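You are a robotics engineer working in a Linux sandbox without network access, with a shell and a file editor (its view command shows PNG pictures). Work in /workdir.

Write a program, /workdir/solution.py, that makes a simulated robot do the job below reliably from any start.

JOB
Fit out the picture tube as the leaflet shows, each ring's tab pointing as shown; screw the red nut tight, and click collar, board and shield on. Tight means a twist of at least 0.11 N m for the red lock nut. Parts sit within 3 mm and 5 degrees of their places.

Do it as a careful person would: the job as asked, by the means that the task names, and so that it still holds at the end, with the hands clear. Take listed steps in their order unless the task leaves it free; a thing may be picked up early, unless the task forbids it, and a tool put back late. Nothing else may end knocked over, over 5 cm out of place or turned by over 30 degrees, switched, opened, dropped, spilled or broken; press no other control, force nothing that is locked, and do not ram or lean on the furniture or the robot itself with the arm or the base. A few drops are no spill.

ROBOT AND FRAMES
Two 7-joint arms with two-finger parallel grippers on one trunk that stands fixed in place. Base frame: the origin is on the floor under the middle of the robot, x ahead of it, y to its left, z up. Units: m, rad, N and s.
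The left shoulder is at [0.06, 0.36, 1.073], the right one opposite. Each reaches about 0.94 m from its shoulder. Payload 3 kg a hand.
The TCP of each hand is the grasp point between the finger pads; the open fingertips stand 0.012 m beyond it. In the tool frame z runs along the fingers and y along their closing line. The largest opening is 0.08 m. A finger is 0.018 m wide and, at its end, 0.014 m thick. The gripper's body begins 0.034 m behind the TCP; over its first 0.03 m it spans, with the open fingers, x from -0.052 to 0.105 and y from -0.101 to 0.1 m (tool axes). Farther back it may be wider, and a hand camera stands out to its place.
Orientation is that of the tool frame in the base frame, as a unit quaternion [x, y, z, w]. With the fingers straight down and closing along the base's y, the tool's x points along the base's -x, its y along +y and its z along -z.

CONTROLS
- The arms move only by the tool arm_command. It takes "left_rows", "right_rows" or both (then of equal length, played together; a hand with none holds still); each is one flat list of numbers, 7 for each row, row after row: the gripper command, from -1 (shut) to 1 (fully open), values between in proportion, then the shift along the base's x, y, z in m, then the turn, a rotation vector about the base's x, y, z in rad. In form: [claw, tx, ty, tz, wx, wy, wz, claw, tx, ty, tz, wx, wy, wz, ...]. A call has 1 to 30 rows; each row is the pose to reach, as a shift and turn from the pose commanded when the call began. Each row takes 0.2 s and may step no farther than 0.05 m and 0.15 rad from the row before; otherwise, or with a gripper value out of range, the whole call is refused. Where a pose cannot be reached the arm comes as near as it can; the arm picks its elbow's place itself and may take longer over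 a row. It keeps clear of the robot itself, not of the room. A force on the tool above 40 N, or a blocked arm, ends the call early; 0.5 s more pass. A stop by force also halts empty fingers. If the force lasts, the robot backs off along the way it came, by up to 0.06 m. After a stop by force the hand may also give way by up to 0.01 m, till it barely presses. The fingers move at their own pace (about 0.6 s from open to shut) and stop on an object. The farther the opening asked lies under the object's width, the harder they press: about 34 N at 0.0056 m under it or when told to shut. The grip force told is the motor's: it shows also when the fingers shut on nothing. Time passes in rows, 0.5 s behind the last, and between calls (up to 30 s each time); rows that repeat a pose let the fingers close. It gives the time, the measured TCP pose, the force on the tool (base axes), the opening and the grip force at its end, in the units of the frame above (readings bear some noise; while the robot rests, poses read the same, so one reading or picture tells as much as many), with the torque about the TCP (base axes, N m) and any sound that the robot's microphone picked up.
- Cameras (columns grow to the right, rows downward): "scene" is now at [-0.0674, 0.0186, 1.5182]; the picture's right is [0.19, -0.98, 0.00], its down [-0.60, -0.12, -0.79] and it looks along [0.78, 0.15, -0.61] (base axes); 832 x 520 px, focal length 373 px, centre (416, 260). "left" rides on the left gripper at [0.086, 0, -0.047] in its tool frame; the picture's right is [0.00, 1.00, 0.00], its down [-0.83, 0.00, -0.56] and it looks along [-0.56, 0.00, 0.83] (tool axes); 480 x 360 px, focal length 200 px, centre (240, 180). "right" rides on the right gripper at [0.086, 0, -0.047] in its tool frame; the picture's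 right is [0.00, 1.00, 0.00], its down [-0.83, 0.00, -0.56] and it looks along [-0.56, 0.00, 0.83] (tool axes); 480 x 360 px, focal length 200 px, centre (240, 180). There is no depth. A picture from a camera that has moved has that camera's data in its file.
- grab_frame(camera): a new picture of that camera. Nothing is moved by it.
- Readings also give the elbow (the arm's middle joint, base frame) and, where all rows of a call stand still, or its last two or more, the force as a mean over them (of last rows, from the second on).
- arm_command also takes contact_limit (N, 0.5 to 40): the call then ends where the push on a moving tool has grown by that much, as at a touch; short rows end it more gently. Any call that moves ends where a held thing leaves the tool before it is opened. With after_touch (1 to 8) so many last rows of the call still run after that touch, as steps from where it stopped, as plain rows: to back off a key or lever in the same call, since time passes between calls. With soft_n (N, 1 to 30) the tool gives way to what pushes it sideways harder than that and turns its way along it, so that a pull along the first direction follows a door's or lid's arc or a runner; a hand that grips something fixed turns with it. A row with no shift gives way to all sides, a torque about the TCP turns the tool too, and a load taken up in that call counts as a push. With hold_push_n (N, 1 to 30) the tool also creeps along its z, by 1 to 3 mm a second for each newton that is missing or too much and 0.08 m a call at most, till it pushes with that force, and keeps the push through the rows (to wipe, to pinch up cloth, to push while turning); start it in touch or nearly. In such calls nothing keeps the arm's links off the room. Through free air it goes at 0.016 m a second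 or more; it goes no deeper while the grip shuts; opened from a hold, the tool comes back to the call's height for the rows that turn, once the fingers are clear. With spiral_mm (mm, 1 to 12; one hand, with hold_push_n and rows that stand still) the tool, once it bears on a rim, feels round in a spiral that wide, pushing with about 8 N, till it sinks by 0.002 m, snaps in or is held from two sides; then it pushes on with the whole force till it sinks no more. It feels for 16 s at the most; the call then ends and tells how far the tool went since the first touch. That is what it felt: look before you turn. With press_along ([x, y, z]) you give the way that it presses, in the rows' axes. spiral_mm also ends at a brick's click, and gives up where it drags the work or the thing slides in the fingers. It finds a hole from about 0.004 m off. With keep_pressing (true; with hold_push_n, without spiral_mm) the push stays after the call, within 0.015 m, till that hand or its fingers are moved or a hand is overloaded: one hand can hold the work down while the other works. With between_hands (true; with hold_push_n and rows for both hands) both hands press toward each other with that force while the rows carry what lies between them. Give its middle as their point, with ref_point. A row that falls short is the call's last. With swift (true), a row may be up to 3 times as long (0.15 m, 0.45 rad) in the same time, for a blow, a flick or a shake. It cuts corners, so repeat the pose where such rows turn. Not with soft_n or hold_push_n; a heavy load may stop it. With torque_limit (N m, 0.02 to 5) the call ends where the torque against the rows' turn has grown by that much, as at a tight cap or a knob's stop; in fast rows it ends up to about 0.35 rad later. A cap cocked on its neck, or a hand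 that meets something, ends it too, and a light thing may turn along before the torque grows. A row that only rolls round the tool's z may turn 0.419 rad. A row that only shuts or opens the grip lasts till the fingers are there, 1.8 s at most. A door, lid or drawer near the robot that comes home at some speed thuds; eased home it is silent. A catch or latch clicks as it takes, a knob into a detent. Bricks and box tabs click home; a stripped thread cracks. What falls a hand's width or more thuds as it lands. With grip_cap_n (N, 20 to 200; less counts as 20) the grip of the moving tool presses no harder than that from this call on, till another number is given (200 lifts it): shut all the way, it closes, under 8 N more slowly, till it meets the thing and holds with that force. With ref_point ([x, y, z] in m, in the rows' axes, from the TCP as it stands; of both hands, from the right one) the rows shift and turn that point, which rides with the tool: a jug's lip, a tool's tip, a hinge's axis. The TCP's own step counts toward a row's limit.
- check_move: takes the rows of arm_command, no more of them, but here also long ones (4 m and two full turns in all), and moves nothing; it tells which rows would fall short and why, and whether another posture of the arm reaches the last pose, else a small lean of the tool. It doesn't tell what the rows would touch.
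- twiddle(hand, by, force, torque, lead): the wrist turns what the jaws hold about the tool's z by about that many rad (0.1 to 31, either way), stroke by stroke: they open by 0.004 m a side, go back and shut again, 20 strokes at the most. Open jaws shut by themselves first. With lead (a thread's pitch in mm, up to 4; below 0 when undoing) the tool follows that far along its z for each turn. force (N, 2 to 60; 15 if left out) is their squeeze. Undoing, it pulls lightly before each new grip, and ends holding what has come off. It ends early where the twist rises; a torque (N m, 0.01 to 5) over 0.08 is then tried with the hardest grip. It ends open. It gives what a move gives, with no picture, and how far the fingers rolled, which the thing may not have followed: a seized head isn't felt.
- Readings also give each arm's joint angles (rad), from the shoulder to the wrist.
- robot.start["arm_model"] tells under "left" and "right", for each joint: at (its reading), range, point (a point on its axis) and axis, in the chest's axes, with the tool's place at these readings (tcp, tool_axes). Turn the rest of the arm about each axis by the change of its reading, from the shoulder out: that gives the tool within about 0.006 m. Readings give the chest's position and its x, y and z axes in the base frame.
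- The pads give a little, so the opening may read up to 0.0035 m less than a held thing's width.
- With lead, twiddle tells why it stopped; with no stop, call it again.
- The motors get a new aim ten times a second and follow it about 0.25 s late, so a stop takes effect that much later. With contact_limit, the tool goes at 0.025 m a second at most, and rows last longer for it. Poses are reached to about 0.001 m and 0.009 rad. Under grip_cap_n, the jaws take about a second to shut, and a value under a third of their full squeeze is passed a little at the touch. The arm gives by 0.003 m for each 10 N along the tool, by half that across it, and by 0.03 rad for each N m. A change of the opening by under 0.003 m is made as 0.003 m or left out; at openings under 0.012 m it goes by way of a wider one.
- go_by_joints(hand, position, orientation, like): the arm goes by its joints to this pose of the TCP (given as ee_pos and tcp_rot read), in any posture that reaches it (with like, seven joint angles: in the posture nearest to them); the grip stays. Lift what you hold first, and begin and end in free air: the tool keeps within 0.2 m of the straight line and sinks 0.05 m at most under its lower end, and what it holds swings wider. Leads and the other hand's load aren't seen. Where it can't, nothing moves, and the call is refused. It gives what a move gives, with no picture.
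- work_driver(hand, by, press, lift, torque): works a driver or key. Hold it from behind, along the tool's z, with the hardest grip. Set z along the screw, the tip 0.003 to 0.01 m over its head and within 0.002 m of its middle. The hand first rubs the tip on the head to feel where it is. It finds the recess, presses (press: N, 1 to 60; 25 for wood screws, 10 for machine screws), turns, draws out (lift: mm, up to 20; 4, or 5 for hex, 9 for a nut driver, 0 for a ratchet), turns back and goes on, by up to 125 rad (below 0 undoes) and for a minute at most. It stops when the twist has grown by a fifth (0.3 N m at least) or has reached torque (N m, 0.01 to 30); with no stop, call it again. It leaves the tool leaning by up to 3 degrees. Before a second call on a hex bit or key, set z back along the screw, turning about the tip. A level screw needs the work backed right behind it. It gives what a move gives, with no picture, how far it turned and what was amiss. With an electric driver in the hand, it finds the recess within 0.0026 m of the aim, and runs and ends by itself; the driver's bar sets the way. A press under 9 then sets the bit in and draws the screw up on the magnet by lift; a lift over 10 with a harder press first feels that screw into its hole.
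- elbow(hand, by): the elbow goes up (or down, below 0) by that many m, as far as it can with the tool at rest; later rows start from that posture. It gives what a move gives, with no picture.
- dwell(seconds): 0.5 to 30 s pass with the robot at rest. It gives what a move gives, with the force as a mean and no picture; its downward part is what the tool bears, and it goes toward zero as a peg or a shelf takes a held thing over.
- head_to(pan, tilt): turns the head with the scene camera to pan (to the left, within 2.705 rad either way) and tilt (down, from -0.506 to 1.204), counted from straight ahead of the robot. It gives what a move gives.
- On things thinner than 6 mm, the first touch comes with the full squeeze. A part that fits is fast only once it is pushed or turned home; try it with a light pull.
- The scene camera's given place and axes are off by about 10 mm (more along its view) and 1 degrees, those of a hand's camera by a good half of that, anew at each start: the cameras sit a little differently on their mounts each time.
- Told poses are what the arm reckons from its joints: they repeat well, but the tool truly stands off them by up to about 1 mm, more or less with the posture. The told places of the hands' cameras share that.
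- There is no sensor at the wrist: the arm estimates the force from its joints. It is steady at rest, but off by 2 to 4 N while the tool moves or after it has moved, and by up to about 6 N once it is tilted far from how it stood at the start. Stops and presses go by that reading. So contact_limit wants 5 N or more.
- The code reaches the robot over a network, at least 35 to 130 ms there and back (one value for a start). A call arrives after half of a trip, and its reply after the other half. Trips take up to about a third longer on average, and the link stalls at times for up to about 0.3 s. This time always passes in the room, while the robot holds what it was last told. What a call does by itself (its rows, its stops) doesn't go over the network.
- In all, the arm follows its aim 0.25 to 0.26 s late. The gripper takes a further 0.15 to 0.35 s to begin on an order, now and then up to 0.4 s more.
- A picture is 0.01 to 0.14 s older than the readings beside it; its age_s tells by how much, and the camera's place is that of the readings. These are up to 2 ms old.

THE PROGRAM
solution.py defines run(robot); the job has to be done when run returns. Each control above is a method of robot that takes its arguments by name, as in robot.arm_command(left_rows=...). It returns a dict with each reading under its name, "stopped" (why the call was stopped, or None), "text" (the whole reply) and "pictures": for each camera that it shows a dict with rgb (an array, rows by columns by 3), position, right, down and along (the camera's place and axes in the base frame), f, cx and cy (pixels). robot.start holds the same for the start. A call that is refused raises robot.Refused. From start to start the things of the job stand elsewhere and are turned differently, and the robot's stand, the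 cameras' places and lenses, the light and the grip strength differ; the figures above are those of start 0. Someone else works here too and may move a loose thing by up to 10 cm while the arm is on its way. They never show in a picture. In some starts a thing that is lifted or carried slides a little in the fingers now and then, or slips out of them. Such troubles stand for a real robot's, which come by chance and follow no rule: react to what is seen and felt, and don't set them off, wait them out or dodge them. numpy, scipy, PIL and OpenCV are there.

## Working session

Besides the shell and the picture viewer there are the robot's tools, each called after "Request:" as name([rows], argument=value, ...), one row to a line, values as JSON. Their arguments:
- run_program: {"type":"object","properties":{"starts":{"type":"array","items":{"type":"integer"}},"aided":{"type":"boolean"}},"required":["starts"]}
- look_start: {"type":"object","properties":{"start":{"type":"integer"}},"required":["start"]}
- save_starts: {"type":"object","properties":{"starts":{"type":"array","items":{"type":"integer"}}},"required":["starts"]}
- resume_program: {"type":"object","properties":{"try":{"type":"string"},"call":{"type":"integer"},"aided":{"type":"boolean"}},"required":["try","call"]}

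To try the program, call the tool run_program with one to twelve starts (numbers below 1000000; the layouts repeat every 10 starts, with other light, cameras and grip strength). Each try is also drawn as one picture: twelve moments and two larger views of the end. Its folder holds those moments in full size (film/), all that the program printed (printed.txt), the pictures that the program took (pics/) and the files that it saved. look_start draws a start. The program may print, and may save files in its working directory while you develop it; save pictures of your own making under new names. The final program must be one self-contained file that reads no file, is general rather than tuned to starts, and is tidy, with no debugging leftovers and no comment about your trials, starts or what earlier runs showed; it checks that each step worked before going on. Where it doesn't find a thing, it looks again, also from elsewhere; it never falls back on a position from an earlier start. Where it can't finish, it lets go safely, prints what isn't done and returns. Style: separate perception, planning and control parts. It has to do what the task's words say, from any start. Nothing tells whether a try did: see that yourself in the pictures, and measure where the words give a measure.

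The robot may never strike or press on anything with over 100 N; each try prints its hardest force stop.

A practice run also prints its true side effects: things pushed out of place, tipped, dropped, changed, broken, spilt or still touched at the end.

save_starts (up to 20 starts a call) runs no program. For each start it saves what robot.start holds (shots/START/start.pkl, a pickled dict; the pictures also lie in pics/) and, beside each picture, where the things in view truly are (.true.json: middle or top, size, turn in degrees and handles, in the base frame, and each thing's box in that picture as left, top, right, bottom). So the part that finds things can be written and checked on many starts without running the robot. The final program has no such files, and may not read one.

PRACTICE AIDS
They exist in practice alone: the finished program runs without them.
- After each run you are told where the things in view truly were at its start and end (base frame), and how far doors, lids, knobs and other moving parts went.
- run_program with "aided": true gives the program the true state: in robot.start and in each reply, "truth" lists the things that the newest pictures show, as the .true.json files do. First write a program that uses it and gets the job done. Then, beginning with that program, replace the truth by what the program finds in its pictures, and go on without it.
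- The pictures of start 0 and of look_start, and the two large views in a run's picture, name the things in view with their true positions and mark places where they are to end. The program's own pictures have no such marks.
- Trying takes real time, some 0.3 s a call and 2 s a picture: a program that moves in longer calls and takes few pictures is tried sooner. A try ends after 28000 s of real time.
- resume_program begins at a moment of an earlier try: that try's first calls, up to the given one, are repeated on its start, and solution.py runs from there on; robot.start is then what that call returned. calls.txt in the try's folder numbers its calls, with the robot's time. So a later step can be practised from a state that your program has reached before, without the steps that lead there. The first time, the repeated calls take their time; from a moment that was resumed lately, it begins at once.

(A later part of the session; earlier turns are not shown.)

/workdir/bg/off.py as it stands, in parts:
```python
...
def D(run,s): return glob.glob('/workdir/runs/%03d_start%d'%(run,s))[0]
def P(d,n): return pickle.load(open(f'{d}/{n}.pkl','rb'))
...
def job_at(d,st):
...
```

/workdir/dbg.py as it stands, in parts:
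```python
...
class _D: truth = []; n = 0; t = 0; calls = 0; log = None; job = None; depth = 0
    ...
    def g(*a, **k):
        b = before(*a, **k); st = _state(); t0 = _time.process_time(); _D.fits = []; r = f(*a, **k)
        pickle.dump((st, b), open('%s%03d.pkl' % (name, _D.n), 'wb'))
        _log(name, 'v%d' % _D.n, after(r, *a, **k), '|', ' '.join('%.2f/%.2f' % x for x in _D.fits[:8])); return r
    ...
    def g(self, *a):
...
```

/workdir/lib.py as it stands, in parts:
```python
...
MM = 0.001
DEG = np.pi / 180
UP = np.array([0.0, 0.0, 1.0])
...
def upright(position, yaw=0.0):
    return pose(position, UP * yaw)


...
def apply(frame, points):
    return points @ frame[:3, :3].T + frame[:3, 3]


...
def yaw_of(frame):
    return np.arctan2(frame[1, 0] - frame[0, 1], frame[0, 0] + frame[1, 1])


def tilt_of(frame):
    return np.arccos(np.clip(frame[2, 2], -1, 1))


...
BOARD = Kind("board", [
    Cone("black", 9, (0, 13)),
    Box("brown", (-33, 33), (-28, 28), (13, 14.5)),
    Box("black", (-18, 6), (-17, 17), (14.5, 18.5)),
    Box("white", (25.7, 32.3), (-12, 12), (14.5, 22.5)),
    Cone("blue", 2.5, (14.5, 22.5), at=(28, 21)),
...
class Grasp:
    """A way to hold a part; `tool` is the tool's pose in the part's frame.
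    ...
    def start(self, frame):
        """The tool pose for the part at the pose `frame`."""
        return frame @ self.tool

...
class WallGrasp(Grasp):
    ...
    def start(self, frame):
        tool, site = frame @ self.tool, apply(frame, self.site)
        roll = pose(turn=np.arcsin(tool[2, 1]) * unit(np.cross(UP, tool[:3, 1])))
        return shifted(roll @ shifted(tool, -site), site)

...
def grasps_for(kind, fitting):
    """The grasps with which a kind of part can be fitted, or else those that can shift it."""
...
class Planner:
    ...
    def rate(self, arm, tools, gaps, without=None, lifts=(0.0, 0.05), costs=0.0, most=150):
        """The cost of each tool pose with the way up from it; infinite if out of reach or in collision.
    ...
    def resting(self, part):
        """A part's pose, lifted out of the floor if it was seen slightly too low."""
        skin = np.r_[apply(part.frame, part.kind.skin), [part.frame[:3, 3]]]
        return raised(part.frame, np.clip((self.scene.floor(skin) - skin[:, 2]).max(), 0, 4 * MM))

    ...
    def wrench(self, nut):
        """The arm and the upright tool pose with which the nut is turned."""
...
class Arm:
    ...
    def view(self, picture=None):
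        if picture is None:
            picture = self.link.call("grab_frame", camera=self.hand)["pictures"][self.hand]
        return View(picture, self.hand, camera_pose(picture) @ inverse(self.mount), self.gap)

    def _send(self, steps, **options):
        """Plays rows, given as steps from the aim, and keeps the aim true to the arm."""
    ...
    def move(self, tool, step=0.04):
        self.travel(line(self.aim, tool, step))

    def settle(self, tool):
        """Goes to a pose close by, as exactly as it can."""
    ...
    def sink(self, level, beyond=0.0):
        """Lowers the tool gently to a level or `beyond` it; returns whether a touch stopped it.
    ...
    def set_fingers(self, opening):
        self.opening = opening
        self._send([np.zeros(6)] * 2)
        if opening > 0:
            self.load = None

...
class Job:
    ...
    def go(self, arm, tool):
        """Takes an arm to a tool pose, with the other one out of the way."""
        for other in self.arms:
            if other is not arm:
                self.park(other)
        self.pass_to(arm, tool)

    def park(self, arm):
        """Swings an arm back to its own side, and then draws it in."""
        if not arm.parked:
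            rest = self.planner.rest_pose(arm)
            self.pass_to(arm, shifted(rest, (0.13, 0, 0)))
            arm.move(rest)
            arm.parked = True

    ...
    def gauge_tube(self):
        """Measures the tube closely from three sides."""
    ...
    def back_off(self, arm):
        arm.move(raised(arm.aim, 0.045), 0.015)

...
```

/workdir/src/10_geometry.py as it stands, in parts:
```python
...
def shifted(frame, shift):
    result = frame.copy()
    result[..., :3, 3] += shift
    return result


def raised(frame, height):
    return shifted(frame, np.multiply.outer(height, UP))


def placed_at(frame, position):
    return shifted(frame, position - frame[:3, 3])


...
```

```bash
cd /workdir && grep -H "slipped" runs/0{2[0-9],3[0-6]}_*/printed.txt 2>/dev/null | sed 's/printed.txt//' | cut -c1-150 | awk '!s[$1]++' | head -50; echo; cat off.py; echo; cat mkres.py; echo; tail -30 sim_tube.txt; cat bg/t_shift.py
```

```text
runs/022_start27/:126 go: the board slipped out of the fingers
runs/023_start33/:238 go: the yoke slipped out of the fingers
runs/023_start34/:570 go: the nut slipped out of the fingers
runs/023_start34/:754 go: the collar slipped out of the fingers
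runs/025_start40/:344 go: the green ring slipped out of the fingers
runs/030_start56/:529 go: the nut slipped out of the fingers
runs/031_start15/:381 go: the green ring slipped out of the fingers
runs/031_start16/:1562 go: the nut slipped out of the fingers
runs/031_start16/:GAVE UP nut the nut slipped out of the fingers
runs/031_start7/:230 take: the yoke slipped out of the fingers
runs/032_start0/:300 go: the purple ring slipped out of the fingers
runs/032_start4/:523 go: the purple ring slipped out of the fingers
runs/034_start75/:557 go: the yellow ring slipped out of the fingers
runs/034_start79/:558 go: the yellow ring slipped out of the fingers
runs/034_start79/:616 go: the yellow ring slipped out of the fingers
runs/035_start88/:825 go: the shield slipped out of the fingers
runs/036_start92/:213 go: the yoke slipped out of the fingers

"offline replay helpers"
import glob, pickle, numpy as np, lib
from lib import *
from tools import grid, save, up, overlay
np.set_printoptions(precision=2, suppress=True, linewidth=200)
def D(run,s): return glob.glob('/workdir/runs/%03d_start%d'%(run,s))[0]
def P(d,n): return pickle.load(open(f'{d}/{n}.pkl','rb'))
def V(d,n,st=None):
    p,h,tool,gap,truth=P(d,'v%03d'%n); v=View(p,h,tool,gap); v.truth=truth; v.n=n
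    if st:
        c=Calibration(); c.mount=st['mount']; c.tint=st['tint']; c.correct(v)
    return v
class FakeRobot:
    class Refused(Exception): pass
    def __init__(s,d): s.start=P(d,'start')
def job_at(d,st):
    j=Job(FakeRobot(d)); j.calibration.mount=st['mount']; j.calibration.tint=st['tint']
    sc=j.scene=Scene(Area(*st['table'])); j.planner=Planner(sc,j.arms)
    for t,f,l in zip([sc.tube,sc.stands[0],*sc.parts,*sc.stands[1:]],st['frames'],st['lost']): t.frame,t.lost=f,l
    for p,l in zip(sc.parts,st['loose']):
        if not l: sc.mount(p)
    try:
        _,(corner,g),fx=P(d,'room'); c=Clutter.__new__(Clutter); c.corner,c.grid=corner,np.float64(g); sc.clutter=c
        sc.fixtures=[Body(Kind('leaflet',[Box(None,*np.c_[lo,hi]/MM)]),f) for f,lo,hi in fx]
    except FileNotFoundError: pass
    return j
TN = {'tube': 'picture tube', 'coil': 'blue degaussing coil', 'yoke': 'deflection yoke', 'purple ring': 'purple magnet ring', 'green ring': 'green magnet ring', 'yellow ring': 'yellow magnet ring', 'spacer': 'white spacer', 'nut': 'red lock nut', 'collar': 'steel neck collar', 'board': 'brown neck board', 'shield': 'tin shield', 'ring board': 'ring board'}
def err(kind,frame,truth):
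    T=[t for t in truth or [] if t['name']==TN[kind.name]]
    if not T or frame is None: return np.full(4,np.nan)
    m={'yoke':np.array([0,0,.035]),'tube':np.array([0,0,.108])}.get(kind.name,(kind.skin.min(0)+kind.skin.max(0))/2)
    c=apply(frame,m); t=min(T,key=lambda t:norm(t['centre']-c))
    return np.r_[(c-t['centre'])*1000, wrap(yaw_of(frame)-(t['yaw']-90)*DEG,kind.period)/DEG if kind.period else 0]
def steps(d,name): return [f.split('/')[-1][:-4] for f in sorted(glob.glob(f'{d}/{name}[0-9]*.pkl'))]

def add_stands(j,d):
    "find the rests in an old run's survey"
    st,(ns,ar,_)=P(d,steps(d,'find_things')[0]); j0=job_at(d,P(d,steps(d,'track_tube')[0])[0]); views=[V(d,n,st) for n in ns]
    find_things(j0.scene,j0.scene.stands,views,j0.scene.table)
    for a,b in zip(j.scene.stands,j0.scene.stands): a.frame,a.lost=b.frame,b.lost
    j.scene.clutter=Clutter(views,j.scene.table,j0.scene.others()+j.scene.fixtures)

"mkres.py run start state_pickle 'code' -> solution.py that resumes with that state"
import sys,base64,zlib,pickle,subprocess,textwrap
subprocess.run('./mk.sh',shell=True)
from off import *
d=D(int(sys.argv[1]),int(sys.argv[2])); st=P(d,sys.argv[3])[0]; start=P(d,'start')
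for p in start['pictures'].values(): p['rgb']=None
start.pop('truth',None)
blob=base64.b64encode(zlib.compress(pickle.dumps((st,start,P(d,'room'))))).decode()
open('solution.py','a').write('''
import base64, zlib
_BLOB = %r
class _Proxy:
    def __init__(s, r, start): s.__dict__.update(r=r, start=start)
    def __getattr__(s, k): return getattr(s.r, k)
def run(robot):
    st, start, (tb, (corner, g), fx) = pickle.loads(zlib.decompress(base64.b64decode(_BLOB)))
    job = Job(_Proxy(robot, start)); job.link.readings = robot.start
    job.calibration.mount, job.calibration.tint = st['mount'], st['tint']
    sc = job.scene = Scene(Area(*st['table'])); job.planner = Planner(sc, job.arms); parts = sc.parts
    for t, f, l in zip([sc.tube, sc.stands[0], *sc.parts, *sc.stands[1:]], st['frames'], st['lost']): t.frame, t.lost = f, l
    for p, l in zip(sc.parts, st['loose']):
        if not l: sc.mount(p)
    c = Clutter.__new__(Clutter); c.corner, c.grid = corner, np.float64(g); sc.clutter = c
    sc.fixtures = [Body(Kind('leaflet', [Box(None, *np.c_[lo, hi] / MM)]), f) for f, lo, hi in fx]
    for a in job.arms: a.aim, a.opening = a.tool, a.gap
    def do(*ix):
        for i in ix:
            job.link.fast = False; t = job.persist(job.attempt, parts[i], 4)
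            if t: raise t
            sc.mount(parts[i])
    try:
%s
    except Exception: print(_tb.format_exc()[-900:])
    job.withdraw()
''' % (blob,textwrap.indent(sys.argv[4],' '*8)))

L0 s6 [ 8. 51.] ok 39s yok:l>0.5 coi:l0.8 boa:drag boa:drag boa:drag boa:l>5.9 yok:l1.0 nut:r>1.0 boa:l3.9 shi:r>1.6 shi:l1.4
L1 s6 [-54.  -6.] ok 15s coi:l0.9 yok:l0.9 boa:l0.3 shi:r>1.6 shi:l1.4
L2 s6 None ok 30s yok:l>0.6 coi:l1.4 boa:drag boa:l>5.8 yok:l0.9 nut:r>0.8 boa:l0.2 shi:l2.5
L3 s6 [60. 37.] FAIL the yoke is out of reach 4s coi:l0.8 boa:drag RECOVER RECOVER RECOVER RECOVER RECOVER RECOVER RECOVER RECOVER
L4 s6 [48. 11.] ok 30s yok:l>0.7 coi:l0.6 boa:drag boa:drag boa:drag yok:l1.1 col:r>1.0 boa:l0.1 shi:l1.1
L5 s6 [-2. 62.] ok 27s coi:l0.8 yok:l0.9 nut:r>0.8 col:r>0.7 boa:l0.8 shi:l5.2
L6 s6 [-46.   4.] ok 15s yok:l>0.6 coi:l0.6 yok:l1.1 boa:l4.0 shi:r6.5
L7 s6 [45.  5.] FAIL the board is out of reach 16s coi:r0.8 RECOVER RECOVER yok:r1.4 RECOVER RECOVER RECOVER RECOVER RECOVER RECOVER RECOVER RECOVER RECOVER RECOVER
L8 s6 [42. 36.] ok 36s yok:l>0.6 coi:l0.6 boa:drag boa:drag boa:drag RECOVER RECOVER yok:l1.3 boa:l>3.6 nut:r>1.1 boa:l0.2 shi:l1.0
L9 s6 [  1. -40.] ok 16s coi:l0.9 yok:l>3.0 yok:l1.2 boa:l0.8 shi:l1.1
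L0 s7 [-30.  27.] ok 25s yok:l>0.5 coi:l0.6 boa:drag yok:l1.0 nut:r>1.3 boa:l2.6 shi:r>2.2 shi:l1.3
L1 s7 [-78.  23.] ok 12s coi:l0.9 yok:l0.9 boa:l0.3 shi:r>1.6 shi:l1.4
L2 s7 None ok 31s yok:l>0.6 coi:l1.4 boa:drag boa:l>5.8 yok:l0.9 nut:r>0.8 boa:l0.2 shi:l2.5
L3 s7 [46. 32.] FAIL the yoke is out of reach 5s coi:l0.8 boa:drag RECOVER RECOVER RECOVER RECOVER RECOVER RECOVER RECOVER RECOVER
L4 s7 [ 20. -35.] ok 18s yok:l>0.7 coi:l0.6 boa:drag yok:l1.1 boa:l0.7 shi:l2.5
L5 s7 [25. 46.] ok 23s coi:l0.9 yok:l0.9 nut:r>0.8 col:r>0.7 boa:l0.8 shi:l5.2
L6 s7 [-25.  37.] ok 17s yok:l>0.6 coi:l0.6 yok:l1.1 boa:l4.0 shi:r6.6
L7 s7 [-41.  17.] ok 16s coi:r0.9 boa:r>3.2 yok:r1.4 boa:r0.4 shi:r6.1
L8 s7 [35. 43.] ok 37s yok:l>0.6 coi:l0.6 boa:drag boa:drag boa:drag RECOVER RECOVER yok:l1.3 boa:l>3.6 nut:r>1.3 boa:l0.2 shi:l1.0
L9 s7 [-36.  24.] ok 19s coi:l0.9 yok:l>3.2 yok:l1.1 boa:l0.8 shi:l1.3
L0 s8 [40. 75.] FAIL the board is out of reach 21s yok:l>0.9 coi:l0.8 RECOVER RECOVER yok:l1.0 RECOVER RECOVER nut:r>1.0 RECOVER RECOVER RECOVER RECOVER RECOVER RECOVER RECOVER RECOVER
L1 s8 [-63.  10.] ok 12s coi:l0.8 yok:l0.9 boa:l0.3 shi:r>1.6 shi:l1.4
L2 s8 None ok 33s yok:l>0.6 coi:l1.4 boa:drag boa:l>5.8 yok:l0.9 nut:r>0.8 boa:l0.2 shi:l2.5
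L3 s8 [56. 18.] ok 22s coi:l0.8 boa:drag boa:l>1.2 yok:l>7.4 yok:l1.2 boa:l4.3 shi:r>2.2 shi:l5.8
L4 s8 [-0. 61.] ok 28s yok:l>0.7 coi:l2.5 boa:drag yok:l1.1 nut:r>1.0 col:r>0.9 boa:l3.2 shi:l1.1
L5 s8 [-24.  49.] ok 15s coi:l0.8 yok:l0.9 boa:l1.2 shi:l5.2
L6 s8 [-17.  46.] ok 20s yok:l>0.6 coi:l0.6 yok:l1.1 boa:l3.6 shi:r>0.8 shi:l2.9
L7 s8 [35. 24.] ok 23s coi:r0.8 boa:drag boa:r>2.1 yok:r1.4 boa:r0.1 shi:r6.1
L8 s8 [52. 60.] ok 42s yok:l>0.6 coi:l0.6 boa:drag boa:drag boa:drag RECOVER RECOVER yok:l1.3 boa:l>3.6 nut:r>1.0 boa:l0.2 shi:l1.0
L9 s8 [-55.  27.] ok 23s coi:l0.8 yok:l>3.0 yok:l1.1 boa:l0.8 shi:l1.3
from t_sim import *
for L,seed,i in ((3,2,1),(3,4,1),(3,6,1),(3,7,1),(4,5,10),(7,6,10)):
    j,note=one(L,seed,'tube')
    try: j.run()
    except Failed as e: pass
    sc=j.scene; part=sc.parts[i]; f0=sc.tube.frame; print('L',L,seed,note,part.kind.name,(part.frame[:3,3]*1000).round(),(f0[:3,3]*1000).round(),flush=True)
    for r in (0.02,0.04,0.08):
        row=[]
        for b in range(0,360,45):
            sc.tube.frame=f=shifted(f0,r*heading(b*DEG)); pts=apply(f,sc.tube.kind.skin); low=pts[pts[:,2]<f[2,3]+0.025]
            bodies=[x for x in sc.others(sc.tube)]+sc.fixtures
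            room=min(min(x.distance(pts).min() for x in bodies),sc.clutter.distance(pts).min(),min(Body(sc.tube.kind,f).distance(apply(x.frame,x.kind.skin)).min() for x in bodies),sc.table.inset(low).min())
            if room<2*MM: row.append('  xx  '); continue
            p=j.planner.next_move(part); row.append('  --  ' if p is None else '%s%5.1f'%(type(p).__name__[0],p.cost))
        print(r,row,flush=True)
```

```bash
cd /workdir && cat src/50_kinematics.py; sed -n 100,135p src/54_planner.py; cat dbg.py
```

```text
# ======================================================================================
# Planning
# ======================================================================================

def hand_spheres():
    """Spheres that fill the hand and wrist: x, y, z, radius (tool frame) and the finger they ride on."""
    spheres = [(0, 0, z, radius, 0) for z, radius in ((-135, 52), (-170, 52), (-203, 60), (-237, 58))]
    spheres += [(87, 0, -49, 22, 0), (78, 0, -76, 18, 0), (50, 0, -90, 16, 0)]
    spheres += [(0, y, -122, 25, 0) for y in (68, -68)]
    spheres += [(-44, y, z, 9, 0) for y in (-11, 11) for z in (-52, -73)] + [(-30, 0, -56, 12, 0)]
    for y in np.linspace(-96, 96, 17):
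        spheres += [(x, y, -40, 6, 0) for x in (-14, 0, 14)]
    for y in np.linspace(-86, 86, 9):
        spheres += [(x * side, y, z, 17, 0) for x, z in ((10, -58), (16, -83)) for side in (-1, 1)]
    for side in (-1, 1):
        spheres += [(x, side * y, z, 0, side) for x in (-9, 0, 9) for y in (0, 7, 14) for z in (FINGERTIP / MM, 3)]
        spheres += [(0, side * 10, -6, 10, side), (0, side * 14, -16, 12, side), (0, side * 15, -27, 12, side)]
    return np.array(spheres) * [MM, MM, MM, MM, 1]


class Chain:
    """The kinematics and the bulk of one arm, with its elbow up."""

    HAND = hand_spheres()
    # Spheres of the forearm: how far back from the wrist, how far to the inner side, radius.
    FOREARM = np.array([(0, 0, 56), (0, 40, 56), (0, 76, 56), (45, 90, 42), (90, 85, 40), (135, 68, 42),
                        (180, 35, 55), (230, 0, 62), (290, 0, 62)]) * MM
    RADII = np.r_[HAND[:, 3], FOREARM[:, 2], 0.11]
    FREE = [0, 1, 3, 4, 5, 6]

    def __init__(self, model, chest):
        self.at, self.anchors = np.array(model["at"]), apply(chest, np.array(model["point"]))
        self.axes = unit(np.array(model["axis"])) @ chest[:3, :3].T
        self.tool = chest @ pose(model["tcp"], Rotation.from_matrix(np.transpose(model["tool_axes"])).as_rotvec())
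        self.shoulder = self.anchors[0]
        self.inward = -np.sign(model["point"][0][1])
        self.low, self.high = np.array(model["range"]).T + [[0.2], [-0.2]]
        self.low[3], self.low[5] = 0.62, 0.3  # short of the stretched elbow and the straight wrist

    def forward(self, joints):
        """Tool poses, and points on and directions of the joint axes, for rows of joint angles."""
        moved, anchors, axes = np.eye(4)[None], [], []
        for anchor, axis, angles in zip(self.anchors, self.axes, (joints - self.at).T):
            turn = np.tile(np.eye(4), (len(joints), 1, 1))
            turn[:, :3, :3] = Rotation.from_rotvec(np.outer(angles, axis)).as_matrix()
            turn[:, :3, 3] = anchor - turn[:, :3, :3] @ anchor
            moved = moved @ turn
            anchors.append(moved[:, :3, :3] @ anchor + moved[:, :3, 3])
            axes.append(moved[:, :3, :3] @ axis)
        return moved @ self.tool, np.stack(anchors, 1), np.stack(axes, 1)

    def bearing(self, points):
        return np.arctan2(points[..., 1] - self.shoulder[1], points[..., 0] - self.shoulder[0])

    def solve(self, tools):
        """Joint angles for tool poses, and how awkward they are (infinite where out of reach)."""
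        joints = np.tile([0.0, 0.4, 0.0, 1.4, 0.0, 1.2, 0.0], (len(tools), 1))
        joints[:, 0] = self.bearing(tools[:, :3, 3] - 0.2 * tools[:, :3, 2]) * self.axes[0, 2]
        now, _, axes = self.forward(joints)
        roll = now[:, :3, :3].transpose(0, 2, 1) @ tools[:, :3, :3]
        joints[:, 6] = np.arctan2(roll[:, 1, 0] - roll[:, 0, 1], roll[:, 0, 0] + roll[:, 1, 1])
        joints[:, 6] *= (axes[:, 6] * now[:, :3, 2]).sum(1)
        for _ in range(10):
            now, anchors, axes = self.forward(joints)
            turn = Rotation.from_matrix(tools[:, :3, :3] @ now[:, :3, :3].transpose(0, 2, 1)).as_rotvec()
            miss = np.c_[tools[:, :3, 3] - now[:, :3, 3], 0.3 * turn]
            slopes = np.dstack([np.cross(axes, now[:, None, :3, 3] - anchors), 0.3 * axes])[:, self.FREE]
            damped = slopes @ slopes.transpose(0, 2, 1) + 2e-5 * np.eye(6)
            step = np.linalg.solve(damped, slopes @ miss[..., None])[..., 0]
            joints[:, self.FREE] += step / np.maximum(np.abs(step).max(1, keepdims=True) / 0.6, 1)
            joints[:, 3] = np.maximum(joints[:, 3], self.low[3] - 0.05)
        middle = (self.low[6] + self.high[6]) / 2
        joints[:, 6] = middle + wrap(joints[:, 6] - middle)
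        room = np.minimum(joints - self.low, self.high - joints)
        strain = (np.maximum(1 - room / 0.45, 0) ** 2).sum(1)
        return joints, np.where((norm(miss) < MM) & (room.min(1) > 0), strain, np.inf)

    def spheres(self, joints, gaps):
        """The middles of the spheres with the RADII, for rows of joint angles and finger gaps."""
        tools, anchors, axes = self.forward(joints)
        outward = np.outer(self.HAND[:, 4], (0, 1, 0))
        hand = self.HAND[:, :3] + np.multiply.outer(np.broadcast_to(gaps, len(joints)) / 2, outward)
        hand = hand @ tools[:, :3, :3].transpose(0, 2, 1) + tools[:, None, :3, 3]
        back = axes[:, 4] * np.sign((axes[:, 4] * (anchors[:, 3] - anchors[:, 4])).sum(1, keepdims=True))
        forearm = anchors[:, None, 4] + self.FOREARM[:, :2] @ np.stack([back, self.inward * axes[:, 5]], 1)
        return np.concatenate([hand, forearm, anchors[:, None, 3]], 1)


        return min(transfers, key=lambda transfer: transfer.cost, default=None)

    def free_spots(self, arm, part):
        """Poses on the table or the ring board at which an arm may set a part down, and their costs."""
        table, radius = self.scene.table, part.kind.shape[0].radii[0] if part.kind in RINGS else part.kind.radius
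        grid = np.array(list(itertools.product(*(spread(-half, half, 0.01) for half in table.half), [0])))
        points = apply(table.frame, grid)
        points = points[(table.inset(points) > radius + 0.02) & (grid[:, 0] < 0.06 - radius)]
        points[:, 2] = self.scene.floor(points)
        rim = [self.scene.floor(points + (radius + 3 * MM) * heading(angle)) for angle in np.arange(8) * np.pi / 4]
        room = self.scene.distance(points + 6 * MM * UP, part) - radius
        fitter = min(self.arms, key=lambda other: norm(self.scene.tube.frame[:3, 3] - other.chain.shoulder))
        stretch, own = (norm(points[:, :2] - some.chain.shoulder[:2]) for some in (fitter, arm))
        costs = (2 * np.maximum(1 - room / 0.05, 0) ** 2 + 2 * norm(points - part.frame[:3, 3])
                 + 40 * np.maximum(stretch - 0.74, 0) + 10 * np.maximum(own - 0.76, 0))
        costs[(np.abs(rim - points[:, 2]).max(0) > MM) | (room < 6 * MM) | (stretch > 0.79) | (own > 0.88)] = np.inf
        spots = []
        while len(spots) < 24 and np.isfinite(costs.min()):
            best = costs.argmin()
            spots.append((points[best] + MM * UP, costs[best]))
            costs[norm(points - points[best]) < 0.025] = np.inf
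        turns = yaw_of(part.frame) + np.arange(12) * 30 * DEG
        goals = [(upright(point, turn), cost) for point, cost in spots for turn in turns]
        if part.kind in RINGS and goals:
            tabs = np.array([apply(goal, np.array([32, 0, 2]) * MM) for goal, _ in goals])
            clear_of_plates = (tabs[:, 2] > table.level + PLATE) | (self.scene.off_plates(tabs) > 8 * MM)
            goals = list(itertools.compress(goals, clear_of_plates & (self.scene.distance(tabs, part) > 12 * MM)))
        return [goal for goal, _ in goals], [cost for _, cost in goals]

    def shifting(self, part, sake=None):
        """The best transfer of a part to a free spot from where it can be fitted, or None.

        It may be shifted for the `sake` of another part, which then has to be free for fitting.
        """
        transfers = []
        for arm in self.arms:


# ---- development wrapper (never in the final file) ----
import pickle, time as _time, sys as _sys, traceback as _tb
np.set_printoptions(precision=1, suppress=True, linewidth=200)
_TN = {'tube': 'picture tube', 'coil': 'blue degaussing coil', 'yoke': 'deflection yoke', 'purple ring': 'purple magnet ring', 'green ring': 'green magnet ring', 'yellow ring': 'yellow magnet ring', 'spacer': 'white spacer', 'nut': 'red lock nut', 'collar': 'steel neck collar', 'board': 'brown neck board', 'shield': 'tin shield', 'ring board': 'ring board', 'yoke rest': 'yoke rest', 'board rest': 'board rest'}
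class _D: truth = []; n = 0; t = 0; calls = 0; log = None; job = None; depth = 0
def _log(*a):
    if _D.log is None: _D.log = open('log.txt', 'w')
    print('%4.0f c%-3d' % (_D.t, _D.calls) + ' ' * _D.depth, *a, file=_D.log, flush=True)
def _err(kind, frame):
    if frame is None: return 'None'
    T = [t for t in _D.truth or [] if t['name'] == _TN[kind.name]]
    s = '%s y%.0f t%.0f' % (np.round(frame[:3, 3] * 1000, 1).tolist(), yaw_of(frame) / DEG, tilt_of(frame) / DEG)
    if not T: return s
    lo, hi = kind.skin.min(0), kind.skin.max(0); m = (lo + hi) / 2
    if kind.name == 'yoke': m = np.array([0, 0, 0.035])
    if kind.name == 'tube': m = np.array([0, 0, 0.108])
    c = apply(frame, m); t = min(T, key=lambda t: norm(t['centre'] - c))
    return s + ' ERR %s yaw %.0f tilt %d' % ((c - t['centre']) * 1000, wrap(yaw_of(frame) - (t['yaw'] - 90) * DEG, kind.period) / DEG if kind.period else 0, t['tilt'])
_call = Link.call
def _c(self, control, **a):
    r = _call(self, control, **a); _D.calls += 1; _D.t = r.get('time', _D.t)
    if control == 'grab_frame': _D.truth = r.get('truth')
    else:
        h = a.get('hand') or ('left' if 'left_rows' in a else 'right')
        x = [l.split("joints allow a turn about the tool's z of: ")[0][:130] if 'joints allow' not in l or control != 'twiddle' else l[-130:] for l in r['text'].split('\n') if 'joints allow' not in l or control == 'twiddle']
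        x = [l for l in x if not l.startswith('stops so far')]
        x = [l[:130].replace('the force on the tool changed by as much as was asked', 'TOUCH').split('; the commanded')[0] for l in x if not l.startswith(('left_', 'right_', 'time', 'chest', 'head'))]
        o = {k: v for k, v in a.items() if not k.endswith('rows') and k not in ('press_along', 'hand')}
        e = r[h + '_elbow']; _D.elb = min(getattr(_D, 'elb', 0), e[1])
        if control == 'go_by_joints': o = {}; _D.elbows = getattr(_D, 'elbows', 0) + 1
        if x or o: _log(' ', h[0], control[:7], o, np.round(np.array(r[h + '_ee_pos']) * 1000, 1).tolist(), 'F', r[h + '_contact_force'], 'gap', r[h + '_finger_gap'], 'J3', r[h + '_joint angles'][2], x)
    return r
Link.call = _c
_view = Arm.view
def _v(self, picture=None):
    v = _view(self, picture); _D.n += 1; v.n = _D.n
    pickle.dump((dict(rgb=v.rgb, f=v.focal, cx=240., cy=180., position=v.told[:3, 3], right=v.told[:3, 0], down=v.told[:3, 1], along=v.told[:3, 2]), v.hand, v.tool, v.gap, _D.truth), open('v%03d.pkl' % _D.n, 'wb'))
    return v
Arm.view = _v
def _state():
    j = _D.job; sc = j.scene
    return dict(mount=j.calibration.mount, tint=j.calibration.tint, table=(sc.table.frame, sc.table.half), frames=[None if t.frame is None else t.frame.copy() for t in [sc.tube, sc.stands[0], *sc.parts, *sc.stands[1:]]], loose=[p in sc.loose for p in sc.parts], lost=[t.lost for t in [sc.tube, sc.stands[0], *sc.parts, *sc.stands[1:]]])
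def _wrap(name, before, after):
    f = globals()[name]
    def g(*a, **k):
        b = before(*a, **k); st = _state(); t0 = _time.process_time(); _D.fits = []; r = f(*a, **k)
        pickle.dump((st, b), open('%s%03d.pkl' % (name, _D.n), 'wb'))
        _log(name, 'v%d' % _D.n, after(r, *a, **k), '|', ' '.join('%.2f/%.2f' % x for x in _D.fits[:8])); return r
    globals()[name] = g
_fit = Fit.__init__
def _fi(self, *a, **k): _fit(self, *a, **k); _D.fits.append((self.score, self.support))
Fit.__init__ = _fi; _D.fits = []
_ix = lambda p: _D.job.scene.parts.index(p)
_wrap('confirm', lambda sc, p, vs: (_ix(p), [v.n for v in vs], [v.n for v in p.views]), lambda r, sc, p, vs: '%s %s%s' % (p.kind.name, _err(p.kind, p.frame), ' LOST' * int(p.lost)))
_wrap('held_pose', lambda sc, p, g, v: (_ix(p), g, v.n), lambda r, sc, p, g, v: '%s %s d%s' % (p.kind.name, _err(p.kind, v.tool @ (g if r is None else r)), 'NONE' if r is None else step_between(g, r) / np.repeat([MM, DEG], 3)))
_wrap('track_tube', lambda sc, vs, sl, *a: ([v.n for v in vs], sl), lambda r, sc, *a: _err(sc.tube.kind, sc.tube.frame) + ' LOST' * int(sc.tube.lost))
_wrap('fitted_pose', lambda sc, p, g, vs: (_ix(p), g, [v.n for v in vs]), lambda r, sc, p, g, vs: '%s %s off%s' % (p.kind.name, _err(p.kind, r), '' if r is None else step_between(g, r) / np.repeat([MM, DEG], 3)))
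_wrap('find_things', lambda sc, th, vs, ar: ([v.n for v in vs], (ar.frame, ar.half), [t.kind.name for t in th]), lambda r, sc, th, vs, ar: '; '.join('%s %s' % (t.kind.name, 'LOST' if t.lost else np.round(t.frame[:3, 3] * 1000).astype(int).tolist()) for t in th))
def _step(name):
    f = getattr(Job, name)
    def g(self, *a):
        d = []
        for x in a:
            if isinstance(x, Part): d.append(x.kind.name)
            if isinstance(x, Transfer): d.append('%s yaw %.0f lean %.0f cost %.1f goal %s' % (x.arm.hand, x.grasp.yaw / DEG, x.grasp.lean / DEG, x.cost, np.round(x.goal[:3, 3], 3).tolist()))
            if isinstance(x, Drag): d.append('%s shift %s turn %.0f' % (x.arm.hand, x.shift * 1000, x.turn / DEG))
        if name != 'go': _log(name.upper(), *d)
        _D.depth += 1
        try: return f(self, *a)
        except Failed as e:
            if not hasattr(e, 'seen'): e.seen = 1; _log('FAILED', e); print('%.0f %s: %s' % (_D.t, name, str(e)[:110]))
            raise
        finally: _D.depth -= 1
    setattr(Job, name, g)
for _n in ('go', 'survey', 'find', 'gauge_tube', 'take', 'set_down', 'drag', 'line_up', 'put_on', 'tighten', 'attempt', 'recover', 'approach', 'turn_tab', 'centre', 'press_home'):
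    if hasattr(Job, _n): _step(_n)
_init = Job.__init__
def _i(self, robot): _D.job = self; _init(self, robot); pickle.dump(robot.start, open('start.pkl', 'wb'))
Job.__init__ = _i
_sv = Job.survey
def _s(self):
    _sv(self); sc = self.scene
    pickle.dump(((sc.table.frame, sc.table.half), (sc.clutter.corner, np.float16(sc.clutter.grid)), [(b.frame, b.kind.shape[0].low, b.kind.shape[0].high) for b in sc.fixtures]), open('room.pkl', 'wb'))
Job.survey = _s
_run = run
def run(robot):
    t0 = _time.process_time()
    try: _run(robot)
    except Exception: print(_tb.format_exc()[-900:])
    print('cpu %.0f views %d elbow %.3f x%d loose %s' % (_time.process_time() - t0, _D.n, _D.elb, getattr(_D, 'elbows', 0), [p.kind.name for p in _D.job.scene.loose] if _D.job.scene else None))
```

```bash
cd /workdir && export OMP_NUM_THREADS=1 && cat > /tmp/a1.py <<'E'
from off import *
d=D(36,92); st=P(d,'find_things038')[0]; j=job_at(d,st); sc=j.scene; pl=j.planner; b=sc.parts[10]
print(b.frame[:3,3]*1000, yaw_of(b.frame)/DEG, tilt_of(b.frame)/DEG, sc.tube.frame[:3,3]*1000, yaw_of(sc.tube.frame)/DEG, sc.table.frame[:3,3], sc.table.half)
arm=j.arms[0]; f0=pl.resting(b)
for tag,grs in (('old',grasps_for(BOARD,False)),):
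    c=pl.rate(arm,[g.start(f0) for g in grs],[g.opening for g in grs],b,most=3000); print(tag,c.min())
for yaw in range(0,180,10):
    f=upright(f0[:3,3],yaw*DEG); b.frame=f; row=[]
    for gy,(length,width) in ((0,(66,56)),(90,(56,66)),(180,(66,56)),(270,(56,66))):
        best=None
        for inset in (20,16,13,10,8,6,4,2):   # how far the lowest finger edge goes over the plate's end
            grs=[]
            for lean in (-35,-42,-49,-56,-63,-70,35,42,49,56,63,70):
                for sgn in (-1,1):
                    for depth in (8.5,10.5):
                        site=apply(upright(UP*13.75,gy*DEG),np.array([sgn*(length/2-inset),0,0]))
                        grs.append(Grasp(site,gy,lean,depth,width)); grs[-1].tag=(lean,sgn,depth)
            c=pl.rate(arm,[g.start(f) for g in grs],[g.opening for g in grs],b,lifts=(0,0.04),most=3000)
            if np.isfinite(c.min()): best=(gy,inset,grs[c.argmin()].tag,round(c.min(),1)); break
        if best: row.append(best)
    print(yaw,row)
E
python3 /tmp/a1.py 2>&1 || PYTHONPATH=. python3 /tmp/a1.py
```

```text
[977.7 184.1 859.7] 103.9133736635837 0.0005521698137849624 [729.32 154.78 859.82] -176.19431389469685 [0.79 0.25 0.86] [0.24 0.55]
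old inf
0 []
10 []
20 []
30 []
40 []
50 []
60 []
70 []
80 []
90 []
100 []
110 []
120 []
130 []
140 [(0, 2, (56, 1, 10.5), np.float64(2.9))]
150 []
160 []
170 []
```

```bash
cd /workdir && for s in 2 7 8 6; do echo "== $s"; cat runs/037_start$s/printed.txt | cut -c1-140 | tail -14; ls runs/037_start$s | grep -v '^v[0-9]' | grep -E 'find_things|confirm' | tail -6 | tr '\n' ' '; echo; done; cat t_sim.py; cat t_drop.py
```

```text
== 2
1128 attempt: the nut is not in its place
1163 attempt: the nut is not in its place
1196 attempt: the nut is not in its place
1229 attempt: the nut is not in its place
1265 attempt: the nut is not in its place
GAVE UP nut the nut is not in its place
1291 go: the collar was dropped
1334 attempt: the board is out of reach
1342 attempt: the board is out of reach
1379 attempt: the board is out of reach
1392 attempt: the board is out of reach
1402 attempt: the board is out of reach
GAVE UP board the board is out of reach
cpu 232 views 209 elbow -0.404 x22 loose ['board', 'shield']
find_things141.pkl find_things191.pkl find_things197.pkl find_things205.pkl find_things207.pkl find_things209.pkl 
== 7
652 go: the yellow ring was dropped
685 go: the yellow ring slipped out of the fingers
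867 attempt: the nut is not in its place
901 attempt: the nut is not in its place
937 attempt: the nut is not in its place
972 attempt: the nut is not in its place
1028 go: the collar was dropped
1080 attempt: the collar does not click
1121 attempt: the collar does not click
1161 attempt: the collar does not click
1204 attempt: the collar does not click
GAVE UP collar the collar does not click
1264 go: the board was dropped
cpu 202 views 173 elbow -0.422 x13 loose []
find_things057.pkl find_things067.pkl find_things073.pkl find_things099.pkl find_things137.pkl find_things165.pkl 
== 8
405 attempt: the spacer is not in its place
470 go: the green ring was dropped
630 find: the green ring was not found
GAVE UP green ring the green ring was not found
700 go: the yellow ring was dropped
839 go: the nut was dropped
984 go: the board was dropped
1093 go: the shield was dropped
1530 attempt: the shield is out of reach
1740 attempt: the shield is out of reach
1854 attempt: the shield is out of reach
1875 attempt: the shield is out of reach
GAVE UP shield the shield is out of reach
cpu 328 views 280 elbow -0.414 x52 loose []
find_things254.pkl find_things258.pkl find_things260.pkl find_things270.pkl find_things278.pkl find_things280.pkl 
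== 6
188 attempt: the coil is not in its place
321 go: the spacer was dropped
546 go: the nut was dropped
740 go: the collar was dropped
806 attempt: the collar does not click
1310 approach: the collar does not show clearly enough to be taken
1540 attempt: the collar does not click
1583 attempt: the collar does not click
GAVE UP collar the collar does not click
1660 go: the shield was dropped
cpu 268 views 266 elbow -0.420 x33 loose []
find_things212.pkl find_things222.pkl find_things230.pkl find_things238.pkl find_things258.pkl find_things262.pkl 
"kinematic whole-job simulation. usage: t_sim.py layouts seeds [tube|parts]"
import sys,time,os
from off import *
import lib
SRC={0:(30,50),1:(30,51),2:(25,42),3:(30,53),4:(30,54),5:(25,45),6:(30,56),7:(30,57),8:(25,48),9:(25,49)}
class SimArm(Arm):
    tool=property(lambda s:s.aim); joints=property(lambda s:s.chain.solve(s.aim[None])[0][0])
    gap=property(lambda s:s.opening if s.opening>0 else s.width)
    def follow(s,tools,**o): s.aim=list(tools)[-1]; s.parked=False
    def settle(s,t): s.aim=t
    def sink(s,level,beyond=0): s.aim=raised(s.aim,level-s.aim[2,3]); return beyond==8*MM
    def set_fingers(s,o):
        s.opening=o
        if o>0: s.load=None
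    def press(s,f,tools=None,**o):
        s.link.fast=True
        if tools: s.aim=tools[-1]
    def twist(s,*a): return True
    def take_posture(s,j): pass
class SimJob(Job):
    def look(s,arm): return None
    def find(s,t): t.lost=False
    def take(s,part,plan): plan.arm.width=plan.grasp.width; s.out.append('%s:%s%s%.1f'%(part.kind.name[:3],plan.arm.hand[0],'' if plan.fits else '>',plan.cost)); Job.take(s,part,plan)
    def drag(s,part,plan):
        plan.arm.width=0; c=s.link.fast; Job.drag(s,part,plan); s.link.fast=c; s.out.append('%s:drag'%part.kind.name[:3])
        if part.kind is not COIL: part.frame=upright(np.r_[part.frame[:2,3],s.scene.table.level],yaw_of(part.frame)+plan.turn)
    def inspect(s,arm,part):
        part.frame=s.scene.seat_of(part); part.lost=False
        try:
            if part.kind is COIL:
                for k in range(4): part.frame=shifted(s.scene.seat_of(part),2.5*MM*heading(0.5+k*np.pi/2)); s.planner.centring(part)
            if part.kind in RINGS: s.planner.pinch(part,part.frame)
        except Failed as e: s.out.append('(%s)'%e)
        part.frame=s.scene.seat_of(part)
        return True
    def survey(s): pass
    def gauge_tube(s): pass
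    def recover(s): 
        s.out.append('RECOVER'); Job.recover(s)
lib.confirm=lambda *a:None; lib.held_pose=lambda *a:None; lib.track_tube=lambda *a:None
def base(L):
    d=D(*SRC[L]); f='v/sim%d.pkl'%L
    if not os.path.exists(f):
        st=P(d,steps(d,'track_tube')[0])[0]; j=job_at(d,st)
        if SRC[L][0]<26: add_stands(j,d)
        sc=j.scene; st['frames']=[t.frame for t in [sc.tube,sc.stands[0],*sc.parts,*sc.stands[1:]]]; st['lost']=[x is None for x in st['frames']]
        pickle.dump((st,sc.clutter.corner,np.float16(sc.clutter.grid)),open(f,'wb'))
    st,c,g=pickle.load(open(f,'rb')); j=job_at(d,st); j.scene.clutter.corner,j.scene.clutter.grid=c,np.float64(g)
    j.__class__=SimJob; j.out=[]
    for a in j.arms: a.__class__=SimArm; a.aim=j.planner.rest_pose(a); a.parked=True; a.width=0; a.opening=0.04
    return j
def displace(j,t,rng):
    sc=j.scene; f0=t.frame; fl=sc.floor
    for _ in range(500):
        sh=rng.uniform(0.04,0.1)*heading(rng.uniform(0,7)); f=shifted(f0,sh)
        if t is not sc.tube: f=upright(np.r_[f[:2,3],sc.floor(f[None,:3,3])[0]],yaw_of(f0)+rng.uniform(-1,1))
        pts=apply(f,t.kind.skin); low=pts[pts[:,2]<f[2,3]+0.025]
        bodies=[b for b in sc.others(t) if b.kind not in STANDS or t is sc.tube]+sc.fixtures+[Body(POSTS[b.kind],b.frame) for b in sc.stands if b.frame is not None]
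        room=min(min(b.distance(pts).min() for b in bodies),sc.clutter.distance(pts).min(),min(Body(t.kind,f).distance(apply(b.frame,b.kind.skin)).min() for b in bodies))
        if room>6*MM and sc.table.inset(pts).min()>0.005 and np.ptp(sc.floor(low))<MM: t.frame=f; return sh
def one(L,seed,mode):
    j=base(L); rng=np.random.default_rng(seed*10+L); t0=time.time(); note=''
    if seed and mode=='tube': note=displace(j,j.scene.tube,rng); note=None if note is None else (note[:2]*1000).round()
    if mode=='parts':
        for i in (1,10,11,0,8,9,2):
            if not j.scene.burdens(j.scene.parts[i]): displace(j,j.scene.parts[i],rng)
    return j,note
if __name__=='__main__':
  for seed in eval(sys.argv[2]):
    for L in eval(sys.argv[1]):
        j,note=one(L,seed,sys.argv[3]); t0=time.time()
        try: j.run(); j.withdraw(); r='ok'
        except Failed as e: r='FAIL %s'%e
        o=[x for x in j.out if not (x[:3] in('spa','pur','gre','yel','nut','col') and '>' not in x and float(x[5:])<4)] 
        print('L%d s%d'%(L,seed),note,r,'%.0fs'%(time.time()-t0),' '.join(o)[:260],flush=True)
"synthetic drops of ring-like parts: is there a plan?  usage: t_drop.py layouts n seed"
import sys,time
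from t_sim import *
from scipy.optimize import linprog
def settle(sc,part,xy,yaw):
    k=part.kind; pts=k.skin[k.skin[:,2]<1e-4][:,:2]
    c=k.shape[0]
    if isinstance(c,Cone):
        a=np.arange(72)*5*DEG; pts=np.r_[pts,np.concatenate([r*heading(a)[:,:2] for r in np.linspace(c.bore,c.radii[0],3)])]
    pts=apply(upright((0,0,0),yaw),np.c_[pts,0*pts[:,0]])[:,:2]
    eye=np.r_[xy,30.]; tg=np.c_[xy+pts,np.full(len(pts),sc.table.level)]
    reach,idx,_=cast(sc.others(part)+sc.fixtures,eye,unit(tg-eye)); h=np.maximum(30-reach,sc.table.level)
    r=linprog([1,0,0],A_ub=-np.c_[np.ones(len(pts)),pts],b_ub=-h,bounds=[(None,None)]*3)
    z,a,b=r.x; n=unit(np.array([-a,-b,1])); t=np.arccos(n[2])
    return pose(np.r_[xy,z],t*unit(np.cross(UP,n)))@upright((0,0,0),yaw)
def case(L,seed):
    rng=np.random.default_rng(seed*10+L); j=base(L); sc=j.scene; i=rng.integers(2,10); part=sc.parts[i]
    for p in sc.parts[:i]: sc.mount(p)
    a,b=part.frame[:3,3].copy(),sc.tube.frame[:3,3]
    for _ in range(200):
        xy=(a+rng.uniform(0,1)*(b-a))[:2]+rng.normal(size=2)*0.045; f=settle(sc,part,xy,rng.uniform(0,7))
        if tilt_of(f)<30*DEG and f[2,3]<sc.table.level+0.027 and sc.table.inset(f[:3,3])>0.02 and sc.clutter.distance(f[None,:3,3]+0.01*UP)[0]>0.02: break
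    part.frame=f; return j,part
if __name__=='__main__':
  n=bad=0
  for seed in eval(sys.argv[2]):
    for L in eval(sys.argv[1]):
        j,part=case(L,seed); t0=time.time(); sc=j.scene; n+=1
        o=sc.burdens(part); p=j.planner.next_move(part); bad+=p is None
        s='NONE' if p is None else 'drag' if isinstance(p,Drag) else '%s %s lean %d cost %.1f'%('fit' if p.fits else 'shift',type(p.grasp).__name__,p.grasp.lean/DEG,p.cost)
        if p is None or not p.fits: print('L%d s%d'%(L,seed),part.kind.name,'tube',(apply(inverse(sc.tube.frame),part.frame[:3,3])*1000).round(),'tray',(apply(inverse(sc.stands[0].frame),part.frame[:3,3])*1000).round()[:2],'tilt %d'%(tilt_of(part.frame)/DEG),s,'%.0fs'%(time.time()-t0),[x.kind.name for x in o] or '',flush=True)
  print(n,'bad',bad)
```

```bash
cd /workdir && cat > /tmp/exp2.txt <<'E'
tube = sc.tube
for a in job.arms: job.park(a)
job.gauge_tube()
arm, tool = job.planner.wrench(tube)
tool = placed_at(tool, apply(tube.frame, 0.2 * UP))
arm.opening = 36 * MM
job.go(arm, raised(tool, 0.045))
arm.settle(raised(tool, 0.03)); arm.sink(tool[2, 3])
arm.set_fingers(0)
def rep(t): print(t, (arm.tool[:3, 3] * 1000), arm.force, arm.gap, [(x['centre'], x['yaw'], x['tilt']) for x in arm.link.readings.get('truth', []) if x['name'] == 'picture tube'])
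rep('shut')
for k in range(4):
    arm._send([np.r_[0, 0, 0.001, 0, 0, 0], np.r_[0, 0, 0.002, 0, 0, 0], np.r_[0, 0, 0.002, 0, 0, 0]]); rep('up'); arm.view(); print([(x['centre'], x['yaw'], x['tilt']) for x in _D.truth if x['name'] == 'picture tube'])
arm.move(shifted(arm.aim, (-0.06, 0, 0)), 0.005); rep('moved')
arm.sink(arm.aim[2, 3] - 0.008); rep('down')
arm.set_fingers(36 * MM); job.back_off(arm); arm.view(); print([(x['centre'], x['yaw'], x['tilt']) for x in _D.truth if x['name'] == 'picture tube'])
E
python3 mkres.py 36 92 find_things038 "$(cat /tmp/exp2.txt)"; sed -n 1,60p src/10_geometry.py
```

```text
# ======================================================================================
# Geometry
# ======================================================================================

def pose(position=(0, 0, 0), turn=(0, 0, 0)):
    """The pose at `position`, turned by the rotation vector `turn`."""
    result = np.eye(4)
    result[:3, :3] = cv2.Rodrigues(np.array(turn, float))[0]
    result[:3, 3] = position
    return result


def upright(position, yaw=0.0):
    return pose(position, UP * yaw)


def shifted(frame, shift):
    result = frame.copy()
    result[..., :3, 3] += shift
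    return result


def raised(frame, height):
    return shifted(frame, np.multiply.outer(height, UP))


def placed_at(frame, position):
    return shifted(frame, position - frame[:3, 3])


def nudged(frame, step):
    """`frame` shifted by step[:3] and turned about its origin by step[3:], in outer axes."""
    return placed_at(pose(turn=step[3:]) @ frame, frame[:3, 3] + step[:3])


def step_between(start, end):
    """The step for which nudged(start, step) is `end`."""
    turn = Rotation.from_matrix(end[:3, :3] @ start[:3, :3].T).as_rotvec()
    return np.r_[end[:3, 3] - start[:3, 3], turn]


def close(first, second, distance, angle):
    step = step_between(first, second)
    return norm(step[:3]) < distance and norm(step[3:]) < angle


def inverse(frame):
    return np.linalg.inv(frame)


def apply(frame, points):
    return points @ frame[:3, :3].T + frame[:3, 3]


def norm(vectors):
    return np.linalg.norm(vectors, axis=-1)


def unit(vectors):
    return vectors / np.maximum(norm(vectors), 1e-12)[..., None]
```

Request:
resume_program(try="036_start92", call=110, aided=true)

```text
start 92: the program ran to its end; ended at 237 s after 29 calls; force stops 0; side effects: none; picture: runs/040_start92/film.png
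truly, at the start (base frame, m): picture tube middle [0.729, 0.155, 0.968], turned -86.0 degrees; blue degaussing coil middle [0.71, 0.397, 0.865], turned -22.0 degrees; deflection yoke middle [0.636, 0.464, 0.905], turned -71.0 degrees; purple magnet ring middle [0.707, -0.04, 0.878], turned -100.0 degrees; white spacer middle [0.782, -0.052, 0.878], turned -100.0 degrees; green magnet ring middle [0.696, -0.105, 0.878], turned -100.0 degrees; white spacer middle [0.77, -0.118, 0.878], turned -100.0 degrees; yellow magnet ring middle [0.685, -0.171, 0.878], turned -100.0 degrees; white spacer middle [0.759, -0.184, 0.878], turned -100.0 degrees; red lock nut middle [0.748, -0.25, 0.88], turned -10.0 degrees; steel neck collar middle [0.681, -0.238, 0.88], turned -10.0 degrees; brown neck board middle [0.893, 0.208, 0.871], turned -165.0 degrees; tin shield middle [0.595, 0.114, 0.867], turned 161.0 degrees; ring board middle [0.711, -0.142, 0.869], turned -100.0 degrees; small spray bottle trigger middle [0.72, 0.619, 1.04], turned to -0.0 degrees (shut 0.0, open 20.0); leaflet middle [0.936, -0.075, 0.993], turned -90.0 degrees
truly, at the end (base frame, m): picture tube middle [0.67, 0.155, 0.968], turned -87.0 degrees; blue degaussing coil middle [0.669, 0.156, 0.887], turned -87.0 degrees; deflection yoke middle [0.72, 0.397, 0.898], turned -70.0 degrees; purple magnet ring middle [0.707, -0.04, 0.878], turned -100.0 degrees; white spacer middle [0.782, -0.052, 0.878], turned -100.0 degrees; green magnet ring middle [0.696, -0.105, 0.878], turned -100.0 degrees; white spacer middle [0.77, -0.118, 0.878], turned -100.0 degrees; yellow magnet ring middle [0.685, -0.171, 0.878], turned -100.0 degrees; white spacer middle [0.759, -0.184, 0.878], turned -100.0 degrees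; red lock nut middle [0.748, -0.25, 0.88], turned -10.0 degrees; steel neck collar middle [0.681, -0.238, 0.88], turned -10.0 degrees; brown neck board middle [0.977, 0.185, 0.871], turned -166.0 degrees; tin shield middle [0.567, 0.108, 0.867], turned -177.0 degrees
truly, parts that move: small spray bottle trigger turns from 0 (shut) to 20 (open) degrees: -0 at the start, -0 to -0 on the way, -0 at the end
shut [ 729.   154.8 1060.5] [-3.1 -1.1 -2.2] 0.0224 [([0.729, 0.155, 0.968], -86.0, 0)]
up [ 729.   154.8 1060.6] [-2.7 -0.1 -5.5] 0.0224 [([0.729, 0.155, 0.968], -86.0, 0)]
[([0.729, 0.155, 0.968], -86.0, 0)]
up [ 729.   154.8 1060.6] [ -4.4   0.4 -10.8] 0.0224 [([0.729, 0.155, 0.968], -86.0, 0)]
[([0.729, 0.155, 0.968], -86.0, 0)]
up [ 729.   154.8 1060.7] [ -3.9  -0.4 -17.8] 0.0224 [([0.729, 0.155, 0.968], -86.0, 0)]
[([0.729, 0.155, 0.968], -86.0, 0)]
up [ 729.6  155.1 1060.9] [ -2.   -0.6 -23.1] 0.0224 [([0.73, 0.155, 0.968], -86.0, 0)]
[([0.73, 0.155, 0.968], -86.0, 0)]
moved [ 669.7  155.4 1060.8] [ -2.8  -1.4 -21.3] 0.0224 [([0.67, 0.155, 0.968], -87.0, 0)]
down [ 669.6  155.4 1060.7] [-6.2  0.1 -3.1] 0.0224 [([0.67, 0.155, 0.968], -87.0, 0)]
[([0.67, 0.155, 0.968], -87.0, 0)]
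```

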